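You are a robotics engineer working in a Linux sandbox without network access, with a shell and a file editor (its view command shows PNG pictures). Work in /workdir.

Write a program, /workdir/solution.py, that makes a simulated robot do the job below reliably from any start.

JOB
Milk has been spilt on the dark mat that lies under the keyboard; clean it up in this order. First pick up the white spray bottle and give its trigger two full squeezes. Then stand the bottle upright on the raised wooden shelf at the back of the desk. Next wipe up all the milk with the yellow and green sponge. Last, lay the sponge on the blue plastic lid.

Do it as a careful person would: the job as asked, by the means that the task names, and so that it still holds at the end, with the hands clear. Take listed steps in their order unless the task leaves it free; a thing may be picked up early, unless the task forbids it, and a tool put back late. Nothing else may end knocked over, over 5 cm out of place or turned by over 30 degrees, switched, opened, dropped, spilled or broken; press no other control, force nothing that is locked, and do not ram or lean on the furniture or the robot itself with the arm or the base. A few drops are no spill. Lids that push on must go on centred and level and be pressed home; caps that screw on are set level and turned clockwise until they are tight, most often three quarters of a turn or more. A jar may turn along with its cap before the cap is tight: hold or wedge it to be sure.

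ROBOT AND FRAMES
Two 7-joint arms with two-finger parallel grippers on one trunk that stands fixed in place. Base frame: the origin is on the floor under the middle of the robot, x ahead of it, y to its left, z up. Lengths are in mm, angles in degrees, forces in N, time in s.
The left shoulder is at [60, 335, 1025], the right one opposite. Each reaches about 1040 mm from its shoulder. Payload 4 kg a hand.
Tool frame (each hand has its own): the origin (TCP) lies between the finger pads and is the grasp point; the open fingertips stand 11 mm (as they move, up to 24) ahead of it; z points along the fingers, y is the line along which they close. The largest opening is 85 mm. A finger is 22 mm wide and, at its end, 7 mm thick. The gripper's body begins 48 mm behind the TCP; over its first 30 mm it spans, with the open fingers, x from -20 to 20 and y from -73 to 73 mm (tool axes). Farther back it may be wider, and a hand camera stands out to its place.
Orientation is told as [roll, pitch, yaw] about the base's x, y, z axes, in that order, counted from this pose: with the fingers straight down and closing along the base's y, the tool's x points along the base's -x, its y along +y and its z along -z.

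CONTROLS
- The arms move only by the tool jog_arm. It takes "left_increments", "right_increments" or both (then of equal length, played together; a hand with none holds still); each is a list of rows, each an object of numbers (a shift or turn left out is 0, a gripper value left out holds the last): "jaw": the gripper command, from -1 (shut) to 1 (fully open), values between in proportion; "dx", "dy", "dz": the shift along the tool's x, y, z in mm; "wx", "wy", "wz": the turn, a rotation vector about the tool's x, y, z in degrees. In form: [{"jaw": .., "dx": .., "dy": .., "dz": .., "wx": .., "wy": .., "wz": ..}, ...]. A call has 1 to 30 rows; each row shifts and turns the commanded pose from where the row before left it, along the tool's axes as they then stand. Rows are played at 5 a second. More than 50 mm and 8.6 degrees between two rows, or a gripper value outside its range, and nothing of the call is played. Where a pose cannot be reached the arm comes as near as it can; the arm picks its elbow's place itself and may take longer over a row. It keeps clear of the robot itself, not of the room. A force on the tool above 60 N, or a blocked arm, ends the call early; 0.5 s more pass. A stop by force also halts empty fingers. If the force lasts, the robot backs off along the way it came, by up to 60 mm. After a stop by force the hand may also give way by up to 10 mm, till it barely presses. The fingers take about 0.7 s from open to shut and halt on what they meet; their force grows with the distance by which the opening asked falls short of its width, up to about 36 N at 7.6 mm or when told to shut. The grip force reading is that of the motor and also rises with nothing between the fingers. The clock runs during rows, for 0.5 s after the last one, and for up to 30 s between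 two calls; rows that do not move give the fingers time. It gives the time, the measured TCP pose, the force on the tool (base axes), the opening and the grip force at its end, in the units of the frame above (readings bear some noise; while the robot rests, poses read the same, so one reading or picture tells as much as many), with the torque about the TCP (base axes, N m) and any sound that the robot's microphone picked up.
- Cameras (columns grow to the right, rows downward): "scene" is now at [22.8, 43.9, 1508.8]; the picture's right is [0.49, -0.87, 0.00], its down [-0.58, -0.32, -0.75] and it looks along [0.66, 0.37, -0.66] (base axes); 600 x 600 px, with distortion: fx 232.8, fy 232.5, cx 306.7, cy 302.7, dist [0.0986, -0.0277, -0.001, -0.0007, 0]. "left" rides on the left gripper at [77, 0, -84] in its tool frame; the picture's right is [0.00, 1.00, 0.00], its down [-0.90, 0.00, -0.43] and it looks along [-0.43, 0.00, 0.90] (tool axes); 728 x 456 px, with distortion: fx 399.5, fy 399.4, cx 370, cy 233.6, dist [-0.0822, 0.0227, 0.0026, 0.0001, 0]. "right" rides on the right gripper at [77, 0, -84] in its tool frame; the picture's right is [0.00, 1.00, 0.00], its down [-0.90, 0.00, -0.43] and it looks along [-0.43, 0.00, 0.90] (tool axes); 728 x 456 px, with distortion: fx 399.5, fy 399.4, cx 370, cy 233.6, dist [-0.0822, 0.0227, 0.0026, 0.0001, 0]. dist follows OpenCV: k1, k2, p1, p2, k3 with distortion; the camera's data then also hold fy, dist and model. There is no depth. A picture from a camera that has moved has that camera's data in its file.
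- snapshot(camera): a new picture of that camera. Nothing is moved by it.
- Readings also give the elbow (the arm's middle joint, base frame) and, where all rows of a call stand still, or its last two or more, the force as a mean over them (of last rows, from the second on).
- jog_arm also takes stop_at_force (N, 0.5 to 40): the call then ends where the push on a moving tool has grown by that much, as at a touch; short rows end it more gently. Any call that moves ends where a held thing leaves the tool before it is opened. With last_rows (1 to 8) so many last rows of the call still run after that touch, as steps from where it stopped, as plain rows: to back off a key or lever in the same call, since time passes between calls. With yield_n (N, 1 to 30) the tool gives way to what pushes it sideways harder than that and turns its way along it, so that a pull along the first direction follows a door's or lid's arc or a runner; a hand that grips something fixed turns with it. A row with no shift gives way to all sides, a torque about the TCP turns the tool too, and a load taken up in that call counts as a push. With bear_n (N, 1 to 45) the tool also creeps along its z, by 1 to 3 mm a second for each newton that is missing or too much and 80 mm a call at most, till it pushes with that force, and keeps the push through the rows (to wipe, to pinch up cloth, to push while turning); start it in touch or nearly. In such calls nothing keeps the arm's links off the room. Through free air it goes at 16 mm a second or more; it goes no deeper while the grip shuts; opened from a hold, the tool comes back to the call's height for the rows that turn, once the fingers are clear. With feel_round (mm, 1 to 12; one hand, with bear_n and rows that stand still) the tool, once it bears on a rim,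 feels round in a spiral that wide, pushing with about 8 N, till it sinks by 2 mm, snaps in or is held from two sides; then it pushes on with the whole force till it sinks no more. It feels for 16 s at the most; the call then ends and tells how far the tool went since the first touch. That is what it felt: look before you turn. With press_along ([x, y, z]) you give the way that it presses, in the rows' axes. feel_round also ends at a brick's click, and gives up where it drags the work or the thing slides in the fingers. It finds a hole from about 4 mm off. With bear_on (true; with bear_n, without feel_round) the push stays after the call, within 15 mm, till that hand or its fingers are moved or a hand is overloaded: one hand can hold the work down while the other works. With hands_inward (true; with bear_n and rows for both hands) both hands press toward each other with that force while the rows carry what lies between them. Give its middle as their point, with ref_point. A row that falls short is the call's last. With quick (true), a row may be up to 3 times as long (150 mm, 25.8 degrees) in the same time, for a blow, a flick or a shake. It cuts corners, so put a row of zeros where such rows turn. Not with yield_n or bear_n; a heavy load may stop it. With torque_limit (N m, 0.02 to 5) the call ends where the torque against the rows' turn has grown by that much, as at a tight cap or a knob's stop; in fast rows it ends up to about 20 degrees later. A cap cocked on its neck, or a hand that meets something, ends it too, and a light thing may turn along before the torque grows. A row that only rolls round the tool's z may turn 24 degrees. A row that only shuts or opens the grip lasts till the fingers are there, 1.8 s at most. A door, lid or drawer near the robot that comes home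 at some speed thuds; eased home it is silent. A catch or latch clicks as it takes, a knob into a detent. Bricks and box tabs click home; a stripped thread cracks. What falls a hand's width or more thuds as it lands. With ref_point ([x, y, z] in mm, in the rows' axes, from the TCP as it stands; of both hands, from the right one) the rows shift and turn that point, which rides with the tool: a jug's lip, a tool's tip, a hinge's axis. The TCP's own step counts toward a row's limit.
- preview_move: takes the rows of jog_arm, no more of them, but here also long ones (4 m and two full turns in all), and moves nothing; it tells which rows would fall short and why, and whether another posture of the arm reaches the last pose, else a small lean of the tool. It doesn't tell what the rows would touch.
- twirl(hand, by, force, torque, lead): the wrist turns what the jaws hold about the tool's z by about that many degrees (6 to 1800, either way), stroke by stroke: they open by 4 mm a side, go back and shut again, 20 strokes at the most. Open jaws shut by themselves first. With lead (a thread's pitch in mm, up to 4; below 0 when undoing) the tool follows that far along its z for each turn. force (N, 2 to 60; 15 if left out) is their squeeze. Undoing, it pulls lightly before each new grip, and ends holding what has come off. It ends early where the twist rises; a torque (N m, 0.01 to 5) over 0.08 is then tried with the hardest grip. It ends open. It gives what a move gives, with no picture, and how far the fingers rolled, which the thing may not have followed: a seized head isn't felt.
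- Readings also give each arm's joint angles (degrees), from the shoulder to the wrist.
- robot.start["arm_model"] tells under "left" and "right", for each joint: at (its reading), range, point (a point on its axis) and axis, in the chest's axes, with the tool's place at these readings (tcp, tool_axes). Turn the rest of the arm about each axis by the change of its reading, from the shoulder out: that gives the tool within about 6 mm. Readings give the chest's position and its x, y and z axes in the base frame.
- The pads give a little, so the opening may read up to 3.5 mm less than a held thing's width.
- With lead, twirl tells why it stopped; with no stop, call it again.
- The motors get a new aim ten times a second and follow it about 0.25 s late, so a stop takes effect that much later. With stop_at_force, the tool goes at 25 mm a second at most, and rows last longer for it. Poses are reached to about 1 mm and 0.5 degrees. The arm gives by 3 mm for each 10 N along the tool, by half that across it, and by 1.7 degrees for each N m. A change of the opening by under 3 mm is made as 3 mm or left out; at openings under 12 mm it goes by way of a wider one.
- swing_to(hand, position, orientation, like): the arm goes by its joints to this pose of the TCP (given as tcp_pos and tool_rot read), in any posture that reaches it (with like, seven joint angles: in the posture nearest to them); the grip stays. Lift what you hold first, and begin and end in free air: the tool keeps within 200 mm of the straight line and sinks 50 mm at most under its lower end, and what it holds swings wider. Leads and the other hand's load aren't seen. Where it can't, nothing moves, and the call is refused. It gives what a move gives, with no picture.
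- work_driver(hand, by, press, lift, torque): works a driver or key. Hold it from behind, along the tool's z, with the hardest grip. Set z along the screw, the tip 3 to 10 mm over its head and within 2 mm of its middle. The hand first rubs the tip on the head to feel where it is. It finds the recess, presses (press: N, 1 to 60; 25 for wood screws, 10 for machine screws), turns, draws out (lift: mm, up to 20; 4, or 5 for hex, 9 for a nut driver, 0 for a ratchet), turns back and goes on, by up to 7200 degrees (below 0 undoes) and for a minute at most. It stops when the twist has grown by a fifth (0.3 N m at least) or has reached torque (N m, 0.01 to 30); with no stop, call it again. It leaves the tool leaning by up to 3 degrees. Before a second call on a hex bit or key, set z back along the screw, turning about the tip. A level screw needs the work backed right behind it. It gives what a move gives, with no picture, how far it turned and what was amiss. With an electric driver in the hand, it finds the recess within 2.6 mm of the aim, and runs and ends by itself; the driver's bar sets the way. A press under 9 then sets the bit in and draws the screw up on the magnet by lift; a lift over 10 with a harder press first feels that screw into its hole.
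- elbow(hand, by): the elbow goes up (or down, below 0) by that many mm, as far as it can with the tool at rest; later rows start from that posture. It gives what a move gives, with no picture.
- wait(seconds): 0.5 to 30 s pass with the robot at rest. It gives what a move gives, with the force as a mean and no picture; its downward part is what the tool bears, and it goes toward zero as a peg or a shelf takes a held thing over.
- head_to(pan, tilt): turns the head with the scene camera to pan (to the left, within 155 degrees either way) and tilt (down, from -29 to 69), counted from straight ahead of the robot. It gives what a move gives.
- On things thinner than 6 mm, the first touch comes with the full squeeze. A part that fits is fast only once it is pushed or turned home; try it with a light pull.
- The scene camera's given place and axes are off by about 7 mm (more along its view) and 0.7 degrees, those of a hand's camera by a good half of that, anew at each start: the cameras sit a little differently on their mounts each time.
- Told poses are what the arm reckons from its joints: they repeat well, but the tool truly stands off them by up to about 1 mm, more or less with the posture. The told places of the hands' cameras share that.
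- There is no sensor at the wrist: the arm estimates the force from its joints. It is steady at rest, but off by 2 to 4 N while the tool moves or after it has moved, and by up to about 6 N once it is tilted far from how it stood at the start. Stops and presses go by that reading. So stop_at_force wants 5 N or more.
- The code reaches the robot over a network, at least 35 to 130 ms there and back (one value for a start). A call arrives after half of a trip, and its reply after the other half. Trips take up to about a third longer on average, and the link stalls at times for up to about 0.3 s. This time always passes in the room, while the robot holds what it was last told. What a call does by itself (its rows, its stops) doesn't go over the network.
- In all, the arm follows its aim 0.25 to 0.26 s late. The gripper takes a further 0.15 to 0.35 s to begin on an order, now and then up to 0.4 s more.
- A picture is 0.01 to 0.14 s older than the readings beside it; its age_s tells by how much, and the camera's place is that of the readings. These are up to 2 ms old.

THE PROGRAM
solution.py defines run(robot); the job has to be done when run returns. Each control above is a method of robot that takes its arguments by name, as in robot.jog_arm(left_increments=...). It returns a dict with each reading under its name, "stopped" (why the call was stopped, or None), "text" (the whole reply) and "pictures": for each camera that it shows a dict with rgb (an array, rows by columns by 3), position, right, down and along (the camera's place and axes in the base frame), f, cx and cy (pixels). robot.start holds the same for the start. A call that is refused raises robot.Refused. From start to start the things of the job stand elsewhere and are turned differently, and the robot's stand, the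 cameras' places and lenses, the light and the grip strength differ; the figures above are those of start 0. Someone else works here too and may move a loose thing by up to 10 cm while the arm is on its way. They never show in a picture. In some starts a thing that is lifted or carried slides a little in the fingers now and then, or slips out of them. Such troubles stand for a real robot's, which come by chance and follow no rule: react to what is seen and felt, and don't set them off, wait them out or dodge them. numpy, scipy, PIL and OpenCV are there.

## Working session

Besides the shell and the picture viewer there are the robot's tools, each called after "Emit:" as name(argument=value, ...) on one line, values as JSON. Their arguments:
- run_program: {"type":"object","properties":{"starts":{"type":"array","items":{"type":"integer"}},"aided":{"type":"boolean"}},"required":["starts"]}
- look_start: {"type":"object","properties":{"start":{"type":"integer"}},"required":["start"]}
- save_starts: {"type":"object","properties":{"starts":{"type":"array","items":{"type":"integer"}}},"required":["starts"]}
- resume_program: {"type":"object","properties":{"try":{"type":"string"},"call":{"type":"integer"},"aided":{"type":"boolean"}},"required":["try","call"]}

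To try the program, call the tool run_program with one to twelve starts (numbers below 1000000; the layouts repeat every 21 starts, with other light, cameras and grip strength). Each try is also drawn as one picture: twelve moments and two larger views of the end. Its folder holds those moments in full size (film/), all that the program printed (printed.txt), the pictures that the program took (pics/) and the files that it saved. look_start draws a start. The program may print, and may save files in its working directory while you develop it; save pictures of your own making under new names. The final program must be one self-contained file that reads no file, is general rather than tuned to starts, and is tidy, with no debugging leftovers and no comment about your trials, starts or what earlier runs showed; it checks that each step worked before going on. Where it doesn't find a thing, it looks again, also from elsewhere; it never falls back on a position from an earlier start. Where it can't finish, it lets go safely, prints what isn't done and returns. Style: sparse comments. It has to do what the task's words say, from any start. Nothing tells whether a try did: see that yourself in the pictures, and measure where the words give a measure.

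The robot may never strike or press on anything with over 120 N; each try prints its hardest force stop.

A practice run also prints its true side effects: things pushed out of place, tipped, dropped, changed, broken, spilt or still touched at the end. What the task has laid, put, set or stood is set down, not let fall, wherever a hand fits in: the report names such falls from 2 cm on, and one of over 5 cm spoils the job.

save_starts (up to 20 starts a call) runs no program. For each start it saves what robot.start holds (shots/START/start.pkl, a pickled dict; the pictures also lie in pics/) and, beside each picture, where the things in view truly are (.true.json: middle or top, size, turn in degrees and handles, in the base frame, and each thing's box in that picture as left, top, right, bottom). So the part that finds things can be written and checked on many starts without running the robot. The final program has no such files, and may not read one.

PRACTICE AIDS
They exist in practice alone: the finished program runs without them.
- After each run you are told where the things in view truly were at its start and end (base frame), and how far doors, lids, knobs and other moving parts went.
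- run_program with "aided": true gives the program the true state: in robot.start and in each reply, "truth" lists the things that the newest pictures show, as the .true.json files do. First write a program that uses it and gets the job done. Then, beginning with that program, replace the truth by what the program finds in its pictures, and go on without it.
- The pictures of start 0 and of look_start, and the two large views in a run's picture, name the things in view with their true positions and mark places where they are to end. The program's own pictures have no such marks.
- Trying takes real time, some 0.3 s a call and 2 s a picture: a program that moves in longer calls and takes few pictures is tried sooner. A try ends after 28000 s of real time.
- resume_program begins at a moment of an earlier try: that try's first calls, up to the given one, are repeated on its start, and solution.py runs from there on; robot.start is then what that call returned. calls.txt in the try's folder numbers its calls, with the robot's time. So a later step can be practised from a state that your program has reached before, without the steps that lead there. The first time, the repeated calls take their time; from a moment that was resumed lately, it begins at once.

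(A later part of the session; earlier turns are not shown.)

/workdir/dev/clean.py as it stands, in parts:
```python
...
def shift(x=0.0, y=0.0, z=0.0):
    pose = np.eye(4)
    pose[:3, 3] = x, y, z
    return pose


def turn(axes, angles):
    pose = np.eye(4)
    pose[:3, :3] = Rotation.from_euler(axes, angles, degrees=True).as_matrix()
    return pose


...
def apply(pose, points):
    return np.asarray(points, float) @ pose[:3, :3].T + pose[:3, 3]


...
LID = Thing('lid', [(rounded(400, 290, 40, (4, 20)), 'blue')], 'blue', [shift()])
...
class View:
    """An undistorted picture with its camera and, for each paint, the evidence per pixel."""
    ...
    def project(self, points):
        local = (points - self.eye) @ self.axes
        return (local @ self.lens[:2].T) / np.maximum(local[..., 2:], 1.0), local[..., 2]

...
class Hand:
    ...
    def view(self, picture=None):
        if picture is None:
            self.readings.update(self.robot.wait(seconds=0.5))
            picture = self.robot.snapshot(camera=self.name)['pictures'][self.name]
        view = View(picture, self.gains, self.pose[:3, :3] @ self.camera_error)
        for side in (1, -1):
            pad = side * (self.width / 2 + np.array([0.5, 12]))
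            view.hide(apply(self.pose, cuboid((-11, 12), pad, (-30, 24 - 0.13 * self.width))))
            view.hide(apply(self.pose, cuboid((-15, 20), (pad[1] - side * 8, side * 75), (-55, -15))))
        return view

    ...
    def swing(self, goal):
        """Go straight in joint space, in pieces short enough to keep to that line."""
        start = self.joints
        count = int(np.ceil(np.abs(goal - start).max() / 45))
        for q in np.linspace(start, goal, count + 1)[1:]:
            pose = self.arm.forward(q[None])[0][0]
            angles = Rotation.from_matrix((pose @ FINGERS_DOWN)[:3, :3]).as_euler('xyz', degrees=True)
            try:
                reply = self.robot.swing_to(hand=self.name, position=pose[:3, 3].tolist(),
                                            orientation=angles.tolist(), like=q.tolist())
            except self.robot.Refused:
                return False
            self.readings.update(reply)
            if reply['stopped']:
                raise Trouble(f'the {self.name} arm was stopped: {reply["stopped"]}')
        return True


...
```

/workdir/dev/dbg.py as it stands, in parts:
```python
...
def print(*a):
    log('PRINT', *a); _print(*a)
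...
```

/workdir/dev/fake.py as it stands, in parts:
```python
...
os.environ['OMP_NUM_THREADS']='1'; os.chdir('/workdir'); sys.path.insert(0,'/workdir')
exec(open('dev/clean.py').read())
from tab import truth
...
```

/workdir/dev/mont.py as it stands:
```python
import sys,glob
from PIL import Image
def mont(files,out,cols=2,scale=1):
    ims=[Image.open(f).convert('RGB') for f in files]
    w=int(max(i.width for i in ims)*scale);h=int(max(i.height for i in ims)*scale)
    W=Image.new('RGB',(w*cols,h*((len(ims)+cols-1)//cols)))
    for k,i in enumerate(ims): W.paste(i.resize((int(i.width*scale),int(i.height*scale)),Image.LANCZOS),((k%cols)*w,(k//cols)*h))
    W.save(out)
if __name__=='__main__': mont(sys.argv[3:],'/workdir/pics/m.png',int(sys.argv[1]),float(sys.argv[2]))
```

Emit:
run_program(starts=[7013,7019,8022,8010,9000,9001,9002,9003,9004,9005,9006,9007])

```text
start 7013: the program ran to its end; ended at 266 s after 141 calls; force stops 0; side effects: none; picture: runs/056_start7013/film.png
truly, at the start (base frame, mm): spray bottle middle [340.0, -770.0, 840.0], turned 165.0 degrees; spray bottle trigger middle [376.0, -779.0, 930.0], turned to -0.0 degrees (shut 0.0, open 20.0); desk shelf top [686.0, -884.0, 915.0], turned -135.0 degrees; sponge middle [145.0, -552.0, 721.0]; box lid middle [481.0, -509.0, 717.0], turned -45.0 degrees
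truly, at the end (base frame, mm): spray bottle middle [703.0, -869.0, 1050.0], turned 116.0 degrees; spray bottle trigger middle [719.0, -902.0, 1140.0], turned to -0.0 degrees (shut 0.0, open 20.0); desk shelf top [686.0, -884.0, 915.0], turned -135.0 degrees; sponge middle [444.0, -559.0, 741.0]; box lid middle [481.0, -509.0, 717.0], turned -45.0 degrees
truly, parts that move: spray bottle trigger turns from 0 (shut) to 20 (open) degrees: -0 at the start, -0 to 20 on the way, -0 at the end; loudspeaker volume knob turns from 0 (shut) to 270 (open) degrees: 0 at the start, 0 to 0 on the way, 0 at the end; control key slides from 0 (shut) to 4 (open) mm: -0 at the start, -0 to -0 on the way, -0 at the end; shift key slides from 0 (shut) to 4 (open) mm: -0 at the start, -0 to -0 on the way, -0 at the end; function key slides from 0 (shut) to 4 (open) mm: -0 at the start, -0 to -0 on the way, -0 at the end; alt key slides from 0 (shut) to 4 (open) mm: -0 at the start, -0 to -0 on the way, -0 at the end; caps lock key slides from 0 (shut) to 4 (open) mm: -0 at the start, -0 to -0 on the way, -0 at the end; space key slides from 0 (shut) to 4 (open) mm: -0 at the start, -0 to -0 on the way, -0 at the end

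start 7019: the program ran to its end; ended at 249 s after 131 calls; force stops 0; side effects: none; picture: runs/056_start7019/film.png
truly, at the start (base frame, mm): spray bottle middle [358.0, -789.0, 840.0], turned 99.0 degrees; desk shelf top [686.0, -884.0, 915.0], turned -135.0 degrees; sponge middle [226.0, -561.0, 721.0]; box lid middle [481.0, -509.0, 717.0], turned -45.0 degrees
truly, at the end (base frame, mm): spray bottle middle [696.0, -882.0, 1050.0], turned 95.0 degrees; spray bottle trigger middle [699.0, -919.0, 1140.0], turned to -0.0 degrees (shut 0.0, open 20.0); desk shelf top [686.0, -884.0, 915.0], turned -135.0 degrees; sponge middle [431.0, -564.0, 742.0]; box lid middle [481.0, -509.0, 717.0], turned -45.0 degrees
truly, parts that move: loudspeaker volume knob turns from 0 (shut) to 270 (open) degrees: 0 at the start, 0 to 0 on the way, 0 at the end; spray bottle trigger turns from 0 (shut) to 20 (open) degrees: -0 at the start, -0 to 20 on the way, -0 at the end; control key slides from 0 (shut) to 4 (open) mm: -0 at the start, -0 to -0 on the way, -0 at the end; shift key slides from 0 (shut) to 4 (open) mm: -0 at the start, -0 to -0 on the way, -0 at the end; caps lock key slides from 0 (shut) to 4 (open) mm: -0 at the start, -0 to -0 on the way, -0 at the end; function key slides from 0 (shut) to 4 (open) mm: -0 at the start, -0 to -0 on the way, -0 at the end; alt key slides from 0 (shut) to 4 (open) mm: -0 at the start, -0 to -0 on the way, -0 at the end; space key slides from 0 (shut) to 4 (open) mm: -0 at the start, -0 to -0 on the way, -0 at the end

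start 8022: the program ran to its end; ended at 266 s after 136 calls; force stops 0; side effects: none; picture: runs/056_start8022/film.png
truly, at the start (base frame, mm): spray bottle middle [807.0, 395.0, 840.0], turned 19.0 degrees; spray bottle trigger middle [772.0, 383.0, 930.0], turned to -0.0 degrees (shut 0.0, open 20.0); desk shelf top [884.0, 686.0, 915.0], turned -45.0 degrees; sponge middle [610.0, 79.0, 721.0]; box lid middle [509.0, 481.0, 717.0], turned 45.0 degrees
truly, at the end (base frame, mm): spray bottle middle [855.0, 679.0, 1050.0], turned 146.0 degrees; spray bottle trigger middle [885.0, 659.0, 1140.0], turned to -0.0 degrees (shut 0.0, open 20.0); sponge middle [485.0, 405.0, 741.0]; box lid middle [509.0, 481.0, 717.0], turned 45.0 degrees
truly, parts that move: spray bottle trigger turns from 0 (shut) to 20 (open) degrees: -0 at the start, -0 to 20 on the way, -0 at the end; loudspeaker volume knob turns from 0 (shut) to 270 (open) degrees: 0 at the start, 0 to 0 on the way, 0 at the end; control key slides from 0 (shut) to 4 (open) mm: -0 at the start, -0 to -0 on the way, -0 at the end; function key slides from 0 (shut) to 4 (open) mm: -0 at the start, -0 to -0 on the way, -0 at the end; shift key slides from 0 (shut) to 4 (open) mm: -0 at the start, -0 to -0 on the way, -0 at the end; alt key slides from 0 (shut) to 4 (open) mm: -0 at the start, -0 to -0 on the way, -0 at the end; caps lock key slides from 0 (shut) to 4 (open) mm: -0 at the start, -0 to -0 on the way, -0 at the end; letter z key slides from 0 (shut) to 4 (open) mm: -0 at the start, -0 to -0 on the way, -0 at the end

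start 8010: the program ran to its end; ended at 288 s after 143 calls; force stops 0; side effects: none; picture: runs/056_start8010/film.png
truly, at the start (base frame, mm): spray bottle middle [710.0, 272.0, 840.0], turned -9.0 degrees; spray bottle trigger middle [674.0, 278.0, 930.0], turned to -0.0 degrees (shut 0.0, open 20.0); sponge middle [560.0, 163.0, 721.0]; box lid middle [509.0, 410.0, 717.0], turned 45.0 degrees
truly, at the end (base frame, mm): spray bottle middle [872.0, 622.0, 1050.0], turned 121.0 degrees; spray bottle trigger middle [891.0, 590.0, 1140.0], turned to -0.0 degrees (shut 0.0, open 20.0); desk shelf top [884.0, 615.0, 915.0], turned -45.0 degrees; sponge middle [537.0, 383.0, 741.0]; box lid middle [509.0, 410.0, 717.0], turned 45.0 degrees
truly, parts that move: spray bottle trigger turns from 0 (shut) to 20 (open) degrees: -0 at the start, -0 to 20 on the way, -0 at the end; control key slides from 0 (shut) to 4 (open) mm: -0 at the start, -0 to -0 on the way, -0 at the end; shift key slides from 0 (shut) to 4 (open) mm: -0 at the start, -0 to -0 on the way, -0 at the end; function key slides from 0 (shut) to 4 (open) mm: -0 at the start, -0 to -0 on the way, -0 at the end; caps lock key slides from 0 (shut) to 4 (open) mm: -0 at the start, -0 to -0 on the way, -0 at the end; alt key slides from 0 (shut) to 4 (open) mm: -0 at the start, -0 to -0 on the way, -0 at the end; space key slides from 0 (shut) to 4 (open) mm: -0 at the start, -0 to -0 on the way, -0 at the end; second alt key slides from 0 (shut) to 4 (open) mm: -0 at the start, -0 to -0 on the way, -0 at the end

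start 9000: the program ran to its end; ended at 285 s after 148 calls; force stops 0; side effects: none; picture: runs/056_start9000/film.png
truly, at the start (base frame, mm): spray bottle middle [516.0, 177.0, 840.0], turned -19.0 degrees; spray bottle trigger middle [481.0, 189.0, 930.0], turned to -0.0 degrees (shut 0.0, open 20.0); sponge middle [634.0, 296.0, 721.0]; box lid middle [474.0, 445.0, 717.0], turned 45.0 degrees
truly, at the end (base frame, mm): sponge middle [524.0, 393.0, 741.0]; box lid middle [474.0, 445.0, 717.0], turned 45.0 degrees
truly, parts that move: spray bottle trigger turns from 0 (shut) to 20 (open) degrees: -0 at the start, -0 to 20 on the way, -0 at the end; space key slides from 0 (shut) to 4 (open) mm: -0 at the start, -0 to -0 on the way, -0 at the end; second alt key slides from 0 (shut) to 4 (open) mm: -0 at the start, -0 to -0 on the way, -0 at the end; menu key slides from 0 (shut) to 4 (open) mm: -0 at the start, -0 to -0 on the way, -0 at the end; second control key slides from 0 (shut) to 4 (open) mm: -0 at the start, -0 to -0 on the way, -0 at the end; comma key slides from 0 (shut) to 4 (open) mm: -0 at the start, -0 to -0 on the way, -0 at the end; letter m key slides from 0 (shut) to 4 (open) mm: -0 at the start, -0 to -0 on the way, -0 at the end; letter n key slides from 0 (shut) to 4 (open) mm: -0 at the start, -0 to -0 on the way, -0 at the end

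start 9001: the program ran to its end; ended at 364 s after 200 calls; force stops 0; side effects: none; picture: runs/056_start9001/film.png
truly, at the start (base frame, mm): spray bottle middle [798.0, 341.0, 840.0], turned 72.0 degrees; spray bottle trigger middle [786.0, 306.0, 930.0], turned to -0.0 degrees (shut 0.0, open 20.0); desk shelf top [849.0, 651.0, 915.0], turned -45.0 degrees; sponge middle [611.0, 307.0, 721.0]; box lid middle [474.0, 445.0, 717.0], turned 45.0 degrees
truly, at the end (base frame, mm): spray bottle middle [842.0, 660.0, 1050.0], turned -175.0 degrees; spray bottle trigger middle [879.0, 663.0, 1140.0], turned to -0.0 degrees (shut 0.0, open 20.0); desk shelf top [849.0, 651.0, 915.0], turned -45.0 degrees; sponge middle [522.0, 398.0, 741.0]; box lid middle [488.0, 439.0, 717.0], turned 45.0 degrees
truly, parts that move: spray bottle trigger turns from 0 (shut) to 20 (open) degrees: -0 at the start, -0 to 20 on the way, -0 at the end; loudspeaker volume knob turns from 0 (shut) to 270 (open) degrees: 0 at the start, 0 to 0 on the way, 0 at the end; control key slides from 0 (shut) to 4 (open) mm: -0 at the start, -0 to -0 on the way, -0 at the end; caps lock key slides from 0 (shut) to 4 (open) mm: -0 at the start, -0 to -0 on the way, -0 at the end; shift key slides from 0 (shut) to 4 (open) mm: -0 at the start, -0 to -0 on the way, -0 at the end; tab key slides from 0 (shut) to 4 (open) mm: -0 at the start, -0 to -0 on the way, -0 at the end; tick key slides from 0 (shut) to 4 (open) mm: -0 at the start, -0 to -0 on the way, -0 at the end; escape key slides from 0 (shut) to 4 (open) mm: -0 at the start, -0 to -0 on the way, -0 at the end
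Trouble while wiping up the milk: the left arm did not get there: it fell short.

start 9002: the program ran to its end; ended at 381 s after 191 calls; force stops 0; side effects: none; picture: runs/056_start9002/film.png
truly, at the start (base frame, mm): spray bottle middle [732.0, 312.0, 840.0], turned 75.0 degrees; spray bottle trigger middle [722.0, 276.0, 930.0], turned to -0.0 degrees (shut 0.0, open 20.0); desk shelf top [884.0, 616.0, 915.0], turned -45.0 degrees; sponge middle [599.0, 110.0, 721.0]; box lid middle [509.0, 410.0, 717.0], turned 45.0 degrees
truly, at the end (base frame, mm): spray bottle middle [876.0, 622.0, 1050.0], turned -175.0 degrees; spray bottle trigger middle [913.0, 625.0, 1140.0], turned to -0.0 degrees (shut 0.0, open 20.0); desk shelf top [884.0, 616.0, 915.0], turned -45.0 degrees; sponge middle [507.0, 357.0, 741.0]; box lid middle [509.0, 410.0, 717.0], turned 45.0 degrees
truly, parts that move: spray bottle trigger turns from 0 (shut) to 20 (open) degrees: -0 at the start, -0 to 20 on the way, -0 at the end; loudspeaker volume knob turns from 0 (shut) to 270 (open) degrees: 0 at the start, 0 to 0 on the way, 0 at the end; control key slides from 0 (shut) to 4 (open) mm: -0 at the start, -0 to -0 on the way, -0 at the end; shift key slides from 0 (shut) to 4 (open) mm: -0 at the start, -0 to -0 on the way, -0 at the end; caps lock key slides from 0 (shut) to 4 (open) mm: -0 at the start, -0 to -0 on the way, -0 at the end; function key slides from 0 (shut) to 4 (open) mm: -0 at the start, -0 to -0 on the way, -0 at the end; tab key slides from 0 (shut) to 4 (open) mm: -0 at the start, -0 to -0 on the way, -0 at the end; tick key slides from 0 (shut) to 4 (open) mm: -0 at the start, -0 to -0 on the way, -0 at the end

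start 9003: the program ran to its end; ended at 296 s after 146 calls; force stops 0; side effects: none; picture: runs/056_start9003/film.png
truly, at the start (base frame, mm): spray bottle middle [610.0, 171.0, 840.0], turned 53.0 degrees; spray bottle trigger middle [588.0, 142.0, 930.0], turned to -0.0 degrees (shut 0.0, open 20.0); desk shelf top [884.0, 615.0, 915.0], turned -45.0 degrees; sponge middle [729.0, 238.0, 721.0]; box lid middle [509.0, 410.0, 717.0], turned 45.0 degrees
truly, at the end (base frame, mm): spray bottle middle [865.0, 608.0, 1050.0], turned -175.0 degrees; spray bottle trigger middle [902.0, 611.0, 1140.0], turned to -0.0 degrees (shut 0.0, open 20.0); sponge middle [512.0, 365.0, 741.0]; box lid middle [509.0, 410.0, 717.0], turned 45.0 degrees
truly, parts that move: spray bottle trigger turns from 0 (shut) to 20 (open) degrees: -0 at the start, -0 to 20 on the way, -0 at the end; space key slides from 0 (shut) to 4 (open) mm: -0 at the start, -0 to -0 on the way, -0 at the end; alt key slides from 0 (shut) to 4 (open) mm: -0 at the start, -0 to -0 on the way, -0 at the end; function key slides from 0 (shut) to 4 (open) mm: -0 at the start, -0 to -0 on the way, -0 at the end; second alt key slides from 0 (shut) to 4 (open) mm: -0 at the start, -0 to -0 on the way, -0 at the end; letter b key slides from 0 (shut) to 4 (open) mm: -0 at the start, -0 to -0 on the way, -0 at the end; letter n key slides from 0 (shut) to 4 (open) mm: -0 at the start, -0 to -0 on the way, -0 at the end; letter v key slides from 0 (shut) to 4 (open) mm: -0 at the start, -0 to -0 on the way, -0 at the end

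start 9004: the program ran to its end; ended at 276 s after 139 calls; force stops 0; side effects: none; picture: runs/056_start9004/film.png
truly, at the start (base frame, mm): spray bottle middle [667.0, 281.0, 840.0], turned -28.0 degrees; spray bottle trigger middle [635.0, 298.0, 930.0], turned to -0.0 degrees (shut 0.0, open 20.0); desk shelf top [848.0, 722.0, 915.0], turned -45.0 degrees; sponge middle [513.0, 210.0, 721.0]; box lid middle [474.0, 516.0, 717.0], turned 45.0 degrees
truly, at the end (base frame, mm): spray bottle middle [830.0, 712.0, 1050.0], turned 166.0 degrees; sponge middle [533.0, 478.0, 741.0]; box lid middle [474.0, 516.0, 717.0], turned 45.0 degrees
truly, parts that move: spray bottle trigger turns from 0 (shut) to 20 (open) degrees: -0 at the start, -0 to 20 on the way, -0 at the end; loudspeaker volume knob turns from 0 (shut) to 270 (open) degrees: 0 at the start, 0 to 0 on the way, 0 at the end; control key slides from 0 (shut) to 4 (open) mm: -0 at the start, -0 to -0 on the way, -0 at the end; shift key slides from 0 (shut) to 4 (open) mm: -0 at the start, -0 to -0 on the way, -0 at the end; function key slides from 0 (shut) to 4 (open) mm: -0 at the start, -0 to -0 on the way, -0 at the end; caps lock key slides from 0 (shut) to 4 (open) mm: -0 at the start, -0 to -0 on the way, -0 at the end; tab key slides from 0 (shut) to 4 (open) mm: -0 at the start, -0 to -0 on the way, -0 at the end; alt key slides from 0 (shut) to 4 (open) mm: -0 at the start, -0 to -0 on the way, -0 at the end

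start 9005: the program ran to its end; ended at 327 s after 171 calls; force stops 0; side effects: none; picture: runs/056_start9005/film.png
truly, at the start (base frame, mm): spray bottle middle [767.0, 392.0, 840.0], turned 62.0 degrees; spray bottle trigger middle [750.0, 359.0, 930.0], turned to -0.0 degrees (shut 0.0, open 20.0); desk shelf top [849.0, 651.0, 915.0], turned -45.0 degrees; sponge middle [552.0, 148.0, 721.0]; box lid middle [474.0, 445.0, 717.0], turned 45.0 degrees
truly, at the end (base frame, mm): spray bottle middle [841.0, 656.0, 1050.0], turned 170.0 degrees; spray bottle trigger middle [877.0, 650.0, 1140.0], turned to -0.0 degrees (shut 0.0, open 20.0); desk shelf top [849.0, 651.0, 915.0], turned -45.0 degrees; sponge middle [533.0, 405.0, 741.0]; box lid middle [474.0, 445.0, 717.0], turned 45.0 degrees
truly, parts that move: spray bottle trigger turns from 0 (shut) to 20 (open) degrees: -0 at the start, -0 to 20 on the way, -0 at the end; loudspeaker volume knob turns from 0 (shut) to 270 (open) degrees: 0 at the start, 0 to 0 on the way, 0 at the end; control key slides from 0 (shut) to 4 (open) mm: -0 at the start, -0 to -0 on the way, -0 at the end; function key slides from 0 (shut) to 4 (open) mm: -0 at the start, -0 to -0 on the way, -0 at the end; tab key slides from 0 (shut) to 4 (open) mm: -0 at the start, -0 to -0 on the way, -0 at the end; tick key slides from 0 (shut) to 4 (open) mm: -0 at the start, -0 to -0 on the way, -0 at the end; alt key slides from 0 (shut) to 4 (open) mm: -0 at the start, -0 to -0 on the way, -0 at the end; escape key slides from 0 (shut) to 4 (open) mm: -0 at the start, -0 to -0 on the way, -0 at the end
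Trouble while squeezing the trigger twice: the trigger did not go all the way.

start 9006: the program ran to its end; ended at 293 s after 149 calls; force stops 0; side effects: none; picture: runs/056_start9006/film.png
truly, at the start (base frame, mm): spray bottle middle [751.0, 344.0, 840.0], turned -27.0 degrees; spray bottle trigger middle [719.0, 361.0, 930.0], turned to -0.0 degrees (shut 0.0, open 20.0); sponge middle [588.0, 178.0, 721.0]; box lid middle [509.0, 481.0, 717.0], turned 45.0 degrees
truly, at the end (base frame, mm): spray bottle middle [872.0, 690.0, 1050.0], turned 103.0 degrees; spray bottle trigger middle [880.0, 655.0, 1140.0], turned to -0.0 degrees (shut 0.0, open 20.0); desk shelf top [884.0, 686.0, 915.0], turned -45.0 degrees; sponge middle [535.0, 455.0, 741.0]; box lid middle [509.0, 481.0, 717.0], turned 45.0 degrees
truly, parts that move: spray bottle trigger turns from 0 (shut) to 20 (open) degrees: -0 at the start, -0 to 20 on the way, -0 at the end; loudspeaker volume knob turns from 0 (shut) to 270 (open) degrees: 0 at the start, 0 to 0 on the way, 0 at the end; space key slides from 0 (shut) to 4 (open) mm: -0 at the start, -0 to -0 on the way, -0 at the end; second alt key slides from 0 (shut) to 4 (open) mm: -0 at the start, -0 to -0 on the way, -0 at the end; menu key slides from 0 (shut) to 4 (open) mm: -0 at the start, -0 to -0 on the way, -0 at the end; slash key slides from 0 (shut) to 4 (open) mm: -0 at the start, -0 to -0 on the way, -0 at the end; letter j key slides from 0 (shut) to 4 (open) mm: -0 at the start, -0 to -0 on the way, -0 at the end; second control key slides from 0 (shut) to 4 (open) mm: -0 at the start, -0 to -0 on the way, -0 at the end

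start 9007: the program ran to its end; ended at 256 s after 134 calls; force stops 0; side effects: none; picture: runs/056_start9007/film.png
truly, at the start (base frame, mm): spray bottle middle [530.0, 227.0, 840.0], turned 156.0 degrees; spray bottle trigger middle [563.0, 212.0, 930.0], turned to -0.0 degrees (shut 0.0, open 20.0); desk shelf top [848.0, 722.0, 915.0], turned -45.0 degrees; sponge middle [752.0, 331.0, 721.0]; box lid middle [474.0, 516.0, 717.0], turned 45.0 degrees
truly, at the end (base frame, mm): spray bottle middle [813.0, 719.0, 1050.0], turned -156.0 degrees; sponge middle [515.0, 469.0, 741.0]; box lid middle [474.0, 516.0, 717.0], turned 45.0 degrees
truly, parts that move: spray bottle trigger turns from 0 (shut) to 20 (open) degrees: -0 at the start, -0 to 20 on the way, -0 at the end; control key slides from 0 (shut) to 4 (open) mm: -0 at the start, -0 to -0 on the way, -0 at the end; function key slides from 0 (shut) to 4 (open) mm: -0 at the start, -0 to -0 on the way, -0 at the end; alt key slides from 0 (shut) to 4 (open) mm: -0 at the start, -0 to -0 on the way, -0 at the end; shift key slides from 0 (shut) to 4 (open) mm: -0 at the start, -0 to -0 on the way, -0 at the end; caps lock key slides from 0 (shut) to 4 (open) mm: -0 at the start, -0 to -0 on the way, -0 at the end; letter z key slides from 0 (shut) to 4 (open) mm: -0 at the start, -0 to -0 on the way, -0 at the end; letter a key slides from 0 (shut) to 4 (open) mm: -0 at the start, -0 to -0 on the way, -0 at the end
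```

```bash
cd /workdir; for s in 9000 9001 9002 9005; do echo $s; ls runs/056_start$s/pics | grep png | tr '\n' ' '; echo; done; cut -c1-60 runs/056_start9001/calls.txt | sed -n '105,200p' | sed 's/ s / /; s/jog_arm/j/; s/snapshot/SN/; s/swing_to/sw/' | tr '\n' ';'; echo; echo;  cut -c1-60 runs/056_start9005/calls.txt | sed -n '10,90p' | sed 's/ s / /; s/jog_arm/j/; s/snapshot/SN/; s/swing_to/sw/' | tr '\n' ';'
```

```text
9000
000_left.png 000_right.png 000_scene.png 008_left.png 013_left.png 017_left.png 036_right.png 039_right.png 058_right.png 073_left.png 083_left.png 086_left.png 103_left.png 106_left.png 113_left.png 117_left.png 125_left.png 128_left.png 131_left.png 155_left.png 158_left.png 161_left.png 163_left.png 167_scene.png 175_left.png 177_left.png 180_scene.png 
9001
000_left.png 000_right.png 000_scene.png 007_left.png 017_left.png 021_left.png 036_left.png 044_left.png 047_left.png 063_left.png 068_left.png 072_left.png 084_right.png 088_right.png 106_right.png 115_left.png 122_left.png 125_left.png 141_left.png 144_left.png 152_left.png 155_left.png 168_left.png 171_left.png 176_left.png 179_left.png 187_left.png 190_left.png 193_left.png 211_left.png 214_left.png 217_left.png 219_left.png 223_scene.png 230_left.png 232_left.png 236_scene.png 
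9002
000_left.png 000_right.png 000_scene.png 005_left.png 016_left.png 019_left.png 035_left.png 045_left.png 049_left.png 064_left.png 076_left.png 079_left.png 096_right.png 100_right.png 117_right.png 131_left.png 136_left.png 139_left.png 154_left.png 158_left.png 162_left.png 165_left.png 173_left.png 176_left.png 179_left.png 202_left.png 205_left.png 208_left.png 210_left.png 213_scene.png 221_left.png 223_left.png 226_scene.png 
9005
000_left.png 000_right.png 000_scene.png 008_left.png 013_left.png 016_left.png 029_right.png 032_right.png 053_left.png 058_left.png 062_left.png 074_right.png 078_right.png 096_right.png 106_left.png 112_left.png 115_left.png 131_left.png 135_left.png 139_left.png 143_left.png 151_left.png 154_left.png 157_left.png 181_left.png 184_left.png 187_left.png 189_left.png 192_scene.png 200_left.png 202_left.png 205_scene.png 
105 183.1 j;106 186.0 j;107 190.3 j;108 195.3 j;109 197.4 j;110 198.8 j;111 201.3 j;112 203.1 j;113 204.1 wait;114 204.2 SN;115 207.2 j;116 208.2 wait;117 208.3 SN;118 211.8 sw;119 214.1 sw;120 216.3 sw;121 217.3 j;122 219.0 j;123 220.1 wait;124 220.1 SN;125 221.7 j;126 222.7 wait;127 222.8 SN;128 223.8 j;129 225.8 j;130 228.1 j;131 229.4 j;132 230.2 j;133 231.2 j;134 235.8 j;135 238.2 j;136 240.1 j;137 241.1 wait;138 241.2 SN;139 245.0 j;140 246.0 wait;141 246.1 SN;142 251.0 j;143 252.7 j;144 253.7 wait;145 253.8 SN;146 255.2 j;147 256.3 wait;148 256.3 SN;149 257.5 j;150 259.4 j;151 261.8 j;152 263.1 j;153 267.2 j;154 268.3 wait;155 268.3 SN;156 269.3 j;157 270.3 wait;158 270.4 SN;159 271.3 j;160 272.4 wait;161 272.4 SN;162 273.4 j;163 275.1 j;164 279.1 j;165 285.7 j;166 291.4 j;167 298.0 j;168 303.9 j;169 310.5 j;170 316.4 j;171 323.0 j;172 328.9 j;173 330.3 j;174 332.6 j;175 333.6 wait;176 333.7 SN;177 334.7 j;178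 335.7 wait;179 335.7 SN;180 336.7 j;181 337.7 wait;182 337.8 SN;183 338.9 wait;184 339.0 SN;185 340.2 head_to;186 341.2 wait;187 341.3 SN;188 346.4 j;189 347.7 j;190 352.9 j;191 355.0 j;192 356.7 j;193 357.8 wait;194 357.8 SN;195 359.0 wait;196 359.0 SN;197 360.1 head_to;198 361.1 wait;199 361.1 SN;200 363.9 j;

10 19.3 SN;11 20.8 j;12 21.9 wait;13 21.9 SN;14 23.0 j;15 24.9 j;16 27.9 j;17 29.2 j;18 31.6 j;19 36.5 j;20 39.2 j;21 40.0 j;22 41.0 wait;23 41.1 SN;24 42.3 j;25 43.3 wait;26 43.4 SN;27 45.0 j;28 47.2 j;29 48.8 j;30 51.1 j;31 52.4 j;32 54.2 j;33 55.9 j;34 57.8 j;35 63.5 j;36 64.8 j;37 69.8 j;38 72.4 j;39 73.9 j;40 75.0 wait;41 75.0 SN;42 81.6 j;43 83.4 j;44 84.4 wait;45 84.5 SN;46 86.0 j;47 87.0 wait;48 87.0 SN;49 88.1 j;50 90.1 j;51 92.6 j;52 94.0 j;53 95.8 j;54 101.7 j;55 104.2 j;56 104.9 j;57 106.0 wait;58 106.0 SN;59 107.3 j;60 108.3 wait;61 108.3 SN;62 110.3 j;63 112.5 j;64 113.9 j;65 115.7 j;66 117.0 j;67 118.8 j;68 120.9 j;69 122.8 j;70 124.6 j;71 125.9 j;72 127.7 j;73 129.4 j;74 131.1 j;75 132.2 wait;76 132.2 SN;77 136.9 j;78 137.8 j;79 138.8 j;80 144.1 j;81 146.6 j;82 148.4 j;83 149.4 wait;84 149.4 SN;85 152.2 j;86 153.1 j;87 155.1 j;88 156.1 wait;89 156.2 SN;90 157.9 j;
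```

View /workdir/runs/056_start9001/film.png

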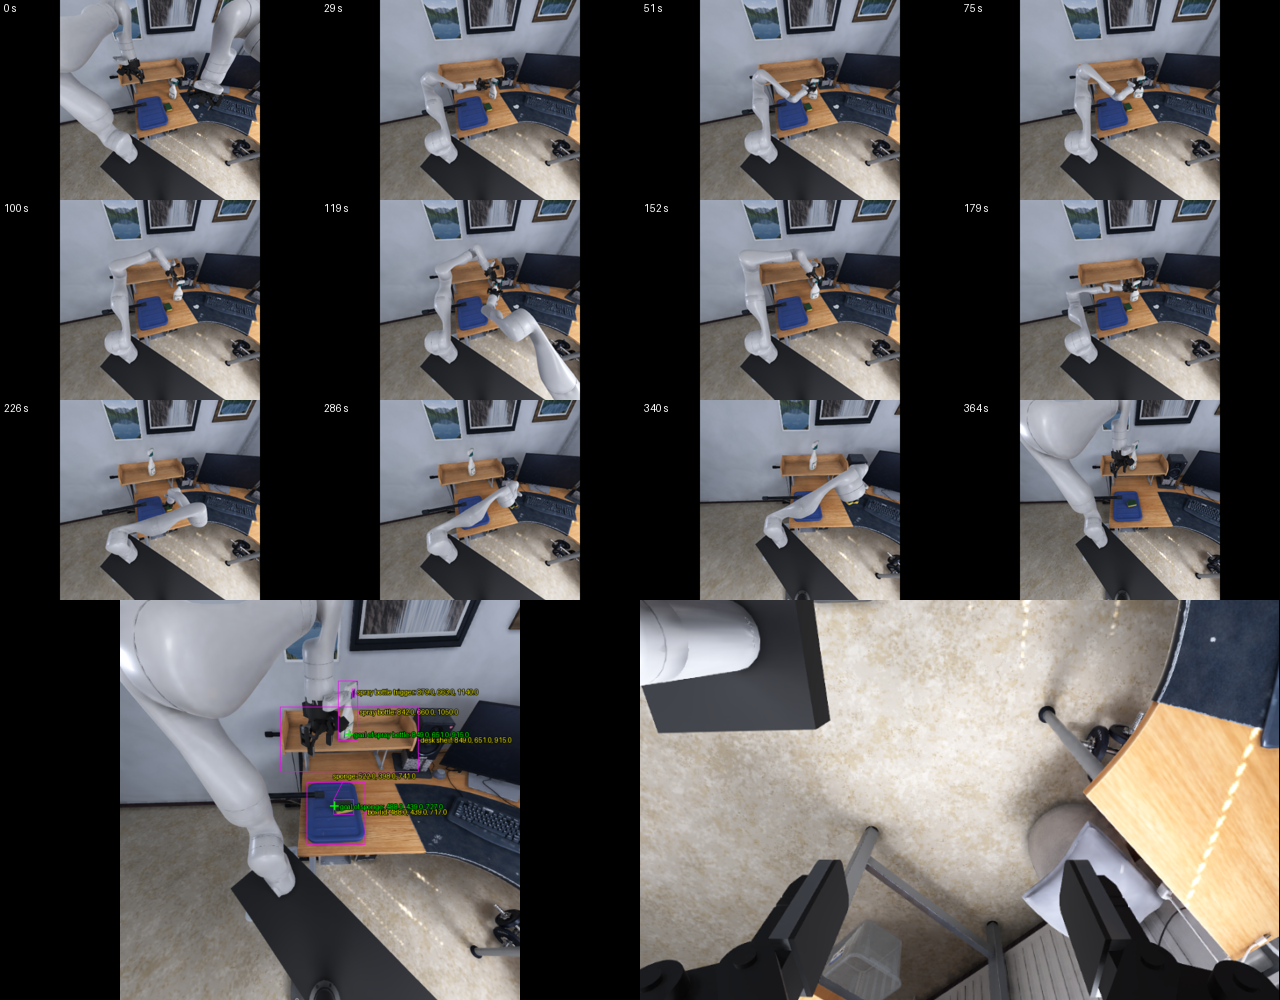

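```bash
cd /workdir; cat > dev/lid9001.py <<'EOF'
import sys,pickle,json,os,glob
os.chdir('/workdir'); sys.path.insert(0,'.')
exec(open('dev/clean.py').read())
from PIL import Image
np.set_printoptions(precision=0,suppress=True,linewidth=200)
def load(p):
    d=json.load(open(p[:-4]+'.json')); d['rgb']=np.array(Image.open(p).convert('RGB')); return d
L=shift(474,445,705)@turn('z',45); ims=[]
for n in ('007','072','115','144','152','155','168','176','230'):
    v=View(load(f'runs/056_start9001/pics/{n}_left.png')); im=v.rgb.copy()
    px,d=v.project(apply(L,LID.parts[0][0]))
    if d.min()>1: cv2.polylines(im,[cv2.convexHull(px.astype(np.int32))],True,(255,0,0),1)
    cv2.putText(im,n,(5,25),0,0.8,(255,255,0),2); ims.append(Image.fromarray(im))
W=Image.new('RGB',(510*3,320*3))
for k,m in enumerate(ims): W.paste(m.resize((510,320),Image.LANCZOS),(k%3*510,k//3*320))
W.save('pics/a9001.png')
EOF
python3 dev/lid9001.py; P=runs/056_start9005/pics; Q=runs/056_start9000/pics; python3 dev/mont.py 3 0.7 $P/029_right.png $P/032_right.png $P/053_left.png $P/078_right.png $Q/103_left.png $Q/180_scene.png
```

```text
(no output)
```

View /workdir/pics/a9001.png

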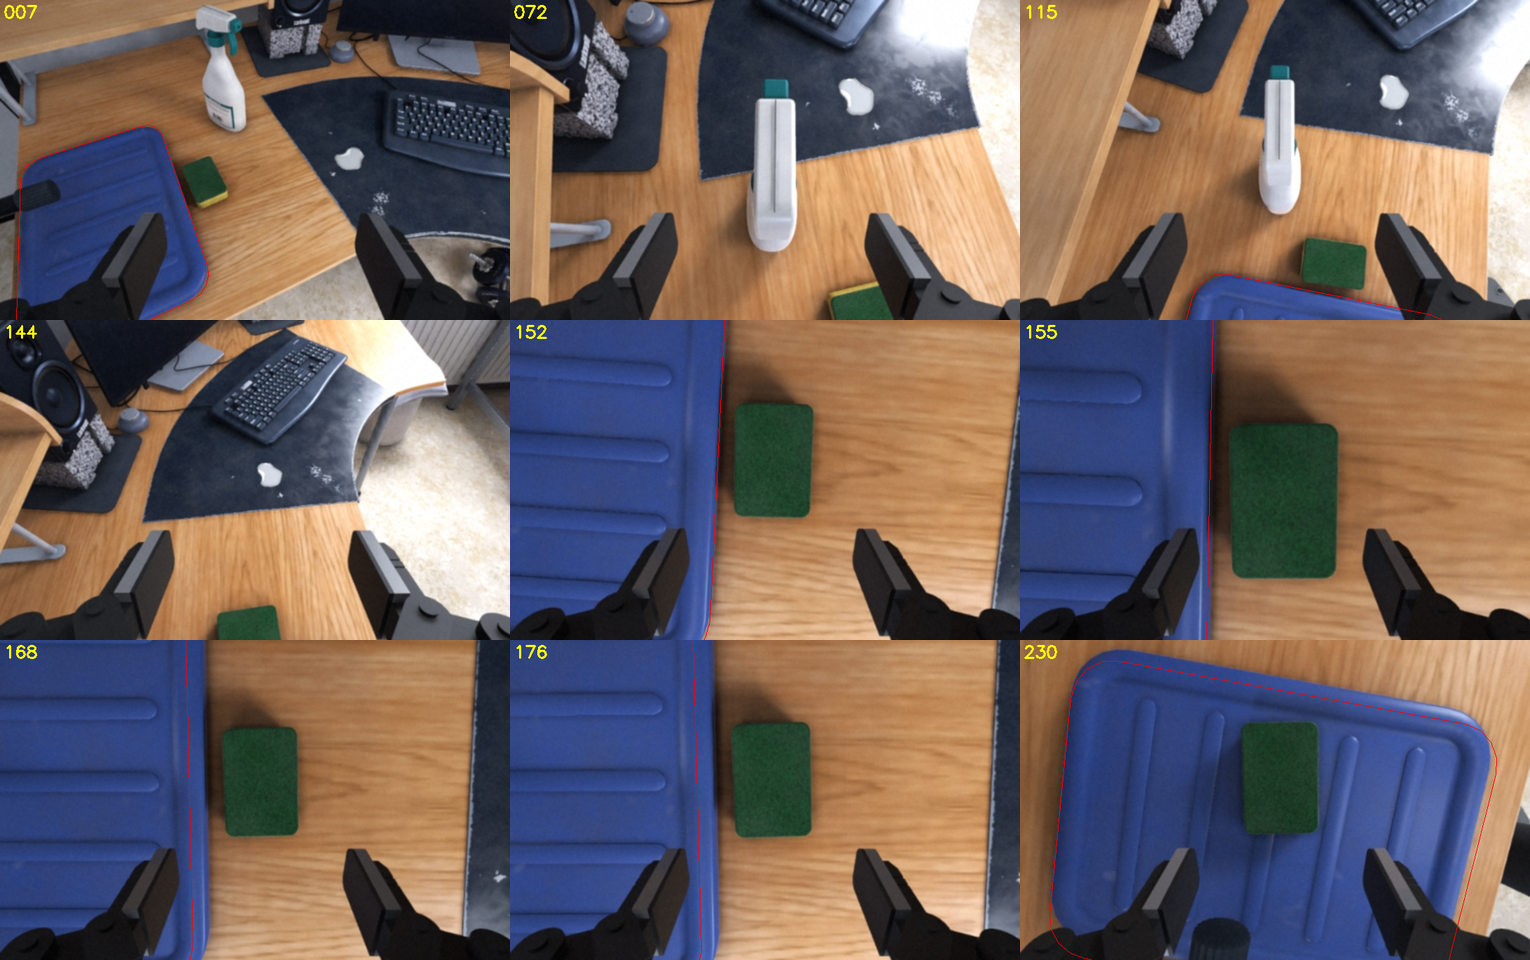

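View /workdir/pics/m.png

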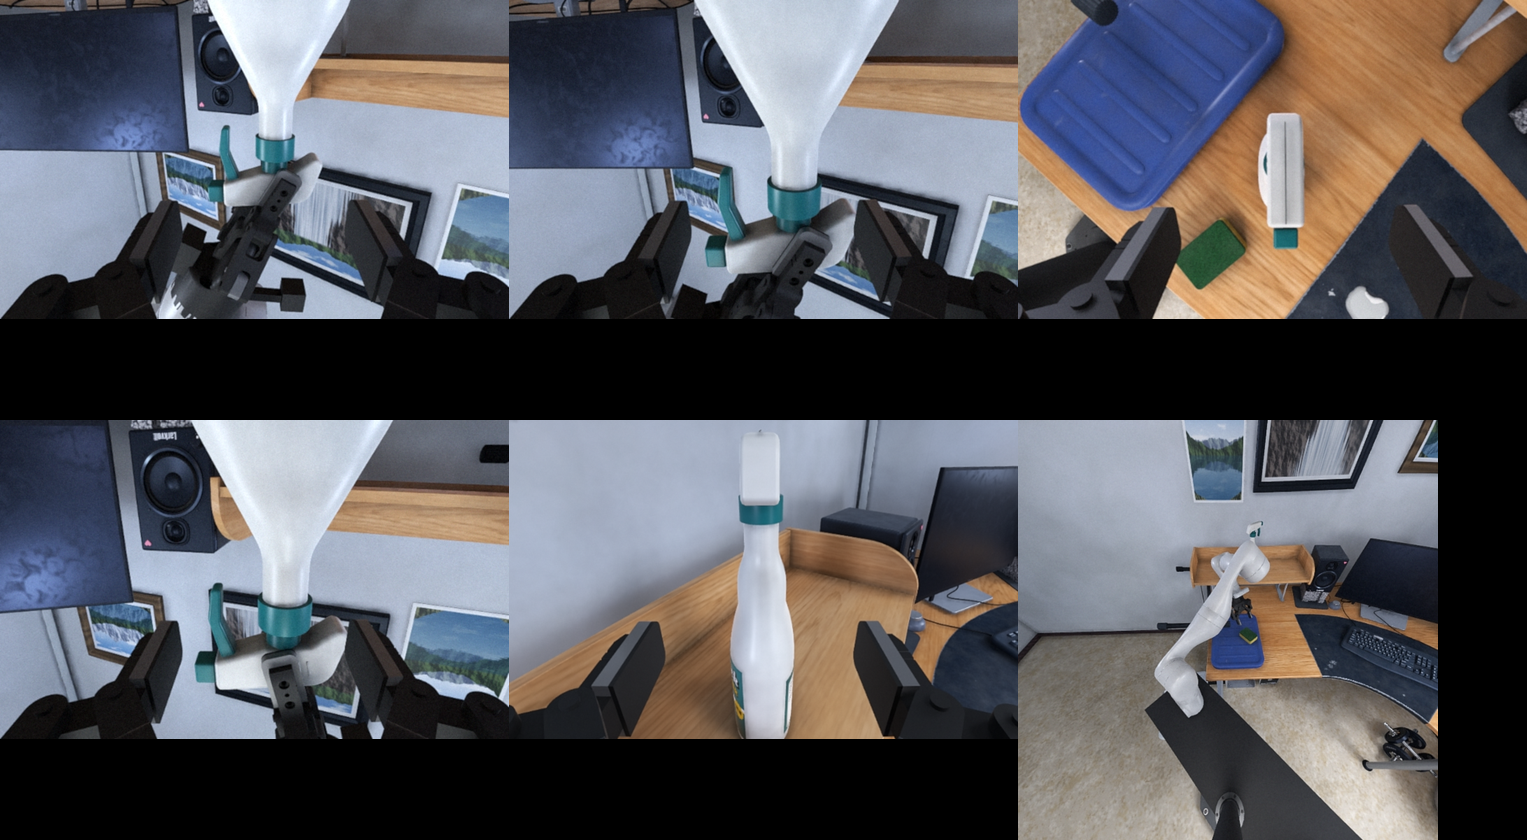

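```bash
cd /workdir; cat > solution.py <<'EOF'
def run(robot):
    s = robot.start
    print(s.get('stopped'))
    print(s['text'][:1400])
    robot.snapshot(camera='left'); robot.snapshot(camera='right'); robot.snapshot(camera='scene')
EOF
```

```text
(no output)
```

Emit:
resume_program(try="056_start9005", call=30)

```text
start 9005: the program ran to its end; ended at 51 s after 3 calls; force stops 0; side effects: spray trigger was pressed out of turn; spray is still touched; spray trigger is still touched; sponge was laid on the spill, not wiped over it; picture: runs/057_start9005/film.png
truly, at the start (base frame, mm): spray bottle middle [767.0, 392.0, 840.0], turned 62.0 degrees; spray bottle trigger middle [750.0, 359.0, 930.0], turned to -0.0 degrees (shut 0.0, open 20.0); desk shelf top [849.0, 651.0, 915.0], turned -45.0 degrees; sponge middle [552.0, 148.0, 721.0]; box lid middle [474.0, 445.0, 717.0], turned 45.0 degrees
truly, at the end (base frame, mm): spray bottle middle [658.0, 281.0, 892.0], turned 99.0 degrees; spray bottle trigger middle [661.0, 255.0, 983.0], turned to 20.0 degrees (shut 0.0, open 20.0); desk shelf top [849.0, 651.0, 915.0], turned -45.0 degrees; sponge middle [552.0, 148.0, 721.0]; box lid middle [474.0, 445.0, 717.0], turned 45.0 degrees
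truly, parts that move: spray bottle trigger turns from 0 (shut) to 20 (open) degrees: -0 at the start, -0 to 20 on the way, 20 at the end; loudspeaker volume knob turns from 0 (shut) to 270 (open) degrees: 0 at the start, 0 to 0 on the way, 0 at the end
None
time: 51.1
left_tcp_pos: [655.6, 288.1, 1013.3]
left_tool_rot: [0.5, 29.7, -80.6]
left_ft_force: [1.9, 0.9, -3.2]
left_mean force: [2.09, 1.86, -4.22]
left_ft_torque: [-0.09, -0.15, 0.13]
left_grip_width: 23.9
left_grip_force: 38.5
left_joint angles: [23.3, 52.6, 20.2, 38.2, 12.4, 100.3, -107.4]
left_elbow: [369.9, 202.0, 1279.0]
right_tcp_pos: [656.0, 277.2, 953.0]
right_tool_rot: [15.7, -84.7, -6.3]
right_ft_force: [-2.4, -2.1, -0.8]
right_mean force: [-1.94, -2.44, -0.14]
right_ft_torque: [0.66, -0.05, -0.48]
right_grip_width: 43.1
right_grip_force: 22.0
right_joint angles: [63.5, 67.6, 2.7, 62.8, 110.5, 57.6, 43.0]
right_elbow: [239.1, 15.9, 1185.0]
right joints allow a turn about the tool's z of: [260.0, -130.0]
chest position: [0.1, -0.1, 1024.9]
chest axes: [[1.0, 0.0, -0.0002], [0.0, 1.0, -0.0001], [0.0002, 0.0001, 1.0]]
head pan, tilt: [27.6, 44.0]
```

Emit:
resume_program(try="056_start9001", call=131)

```text
start 9001: the program ran to its end; ended at 230 s after 3 calls; force stops 0; side effects: sponge is still touched; sponge was laid on the spill, not wiped over it; picture: runs/058_start9001/film.png
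truly, at the start (base frame, mm): spray bottle middle [798.0, 341.0, 840.0], turned 72.0 degrees; spray bottle trigger middle [786.0, 306.0, 930.0], turned to -0.0 degrees (shut 0.0, open 20.0); desk shelf top [849.0, 651.0, 915.0], turned -45.0 degrees; sponge middle [611.0, 307.0, 721.0]; box lid middle [474.0, 445.0, 717.0], turned 45.0 degrees
truly, at the end (base frame, mm): spray bottle middle [842.0, 660.0, 1050.0], turned -175.0 degrees; spray bottle trigger middle [879.0, 663.0, 1140.0], turned to -0.0 degrees (shut 0.0, open 20.0); desk shelf top [849.0, 651.0, 915.0], turned -45.0 degrees; sponge middle [609.0, 304.0, 746.0]; box lid middle [489.0, 438.0, 717.0], turned 45.0 degrees
truly, parts that move: spray bottle trigger turns from 0 (shut) to 20 (open) degrees: -0 at the start, -0 to 20 on the way, -0 at the end; loudspeaker volume knob turns from 0 (shut) to 270 (open) degrees: 0 at the start, 0 to 0 on the way, 0 at the end; control key slides from 0 (shut) to 4 (open) mm: -0 at the start, -0 to -0 on the way, -0 at the end; caps lock key slides from 0 (shut) to 4 (open) mm: -0 at the start, -0 to -0 on the way, -0 at the end; shift key slides from 0 (shut) to 4 (open) mm: -0 at the start, -0 to -0 on the way, -0 at the end; tab key slides from 0 (shut) to 4 (open) mm: -0 at the start, -0 to -0 on the way, -0 at the end; tick key slides from 0 (shut) to 4 (open) mm: -0 at the start, -0 to -0 on the way, -0 at the end; escape key slides from 0 (shut) to 4 (open) mm: -0 at the start, -0 to -0 on the way, -0 at the end
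None
time: 229.4
left_tcp_pos: [611.0, 306.5, 774.6]
left_tool_rot: [0.7, 19.6, -133.2]
left_ft_force: [-0.3, 0.1, -1.1]
left_ft_torque: [-0.02, -0.18, -0.11]
left_grip_width: 37.6
left_grip_force: 5.7
left_joint angles: [51.0, 70.6, 76.4, 99.7, -72.2, 54.4, -2.8]
left_elbow: [319.1, 26.1, 1158.0]
right_tcp_pos: [378.7, -419.2, 1170.1]
right_tool_rot: [0.2, -0.1, -90.1]
right_ft_force: [-1.3, -0.7, 0.3]
right_ft_torque: [0.12, -0.12, -0.04]
right_grip_width: 76.0
right_grip_force: 0.1
right_joint angles: [13.7, 1.8, 31.1, 82.2, -0.9, 96.1, 107.2]
right_elbow: [76.8, -332.0, 1445.0]
left joints allow a turn about the tool's z of: [280.0, -170.0]
chest position: [0.1, -0.0, 1024.9]
chest axes: [[1.0, 0.0, 0.0], [0.0, 1.0, 0.0], [0.0, 0.0, 1.0]]
head pan, tilt: [30.4, 47.1]
```

```bash
cd /workdir; cp dev/final8.py solution.py; ls -d runs/* | tail -2; python3 dev/mont.py 3 0.75 $(ls $(ls -d runs/* | tail -2 | sed 's,$,/pics/*.png,'))
```

```text
runs/057_start9005
runs/058_start9001
```

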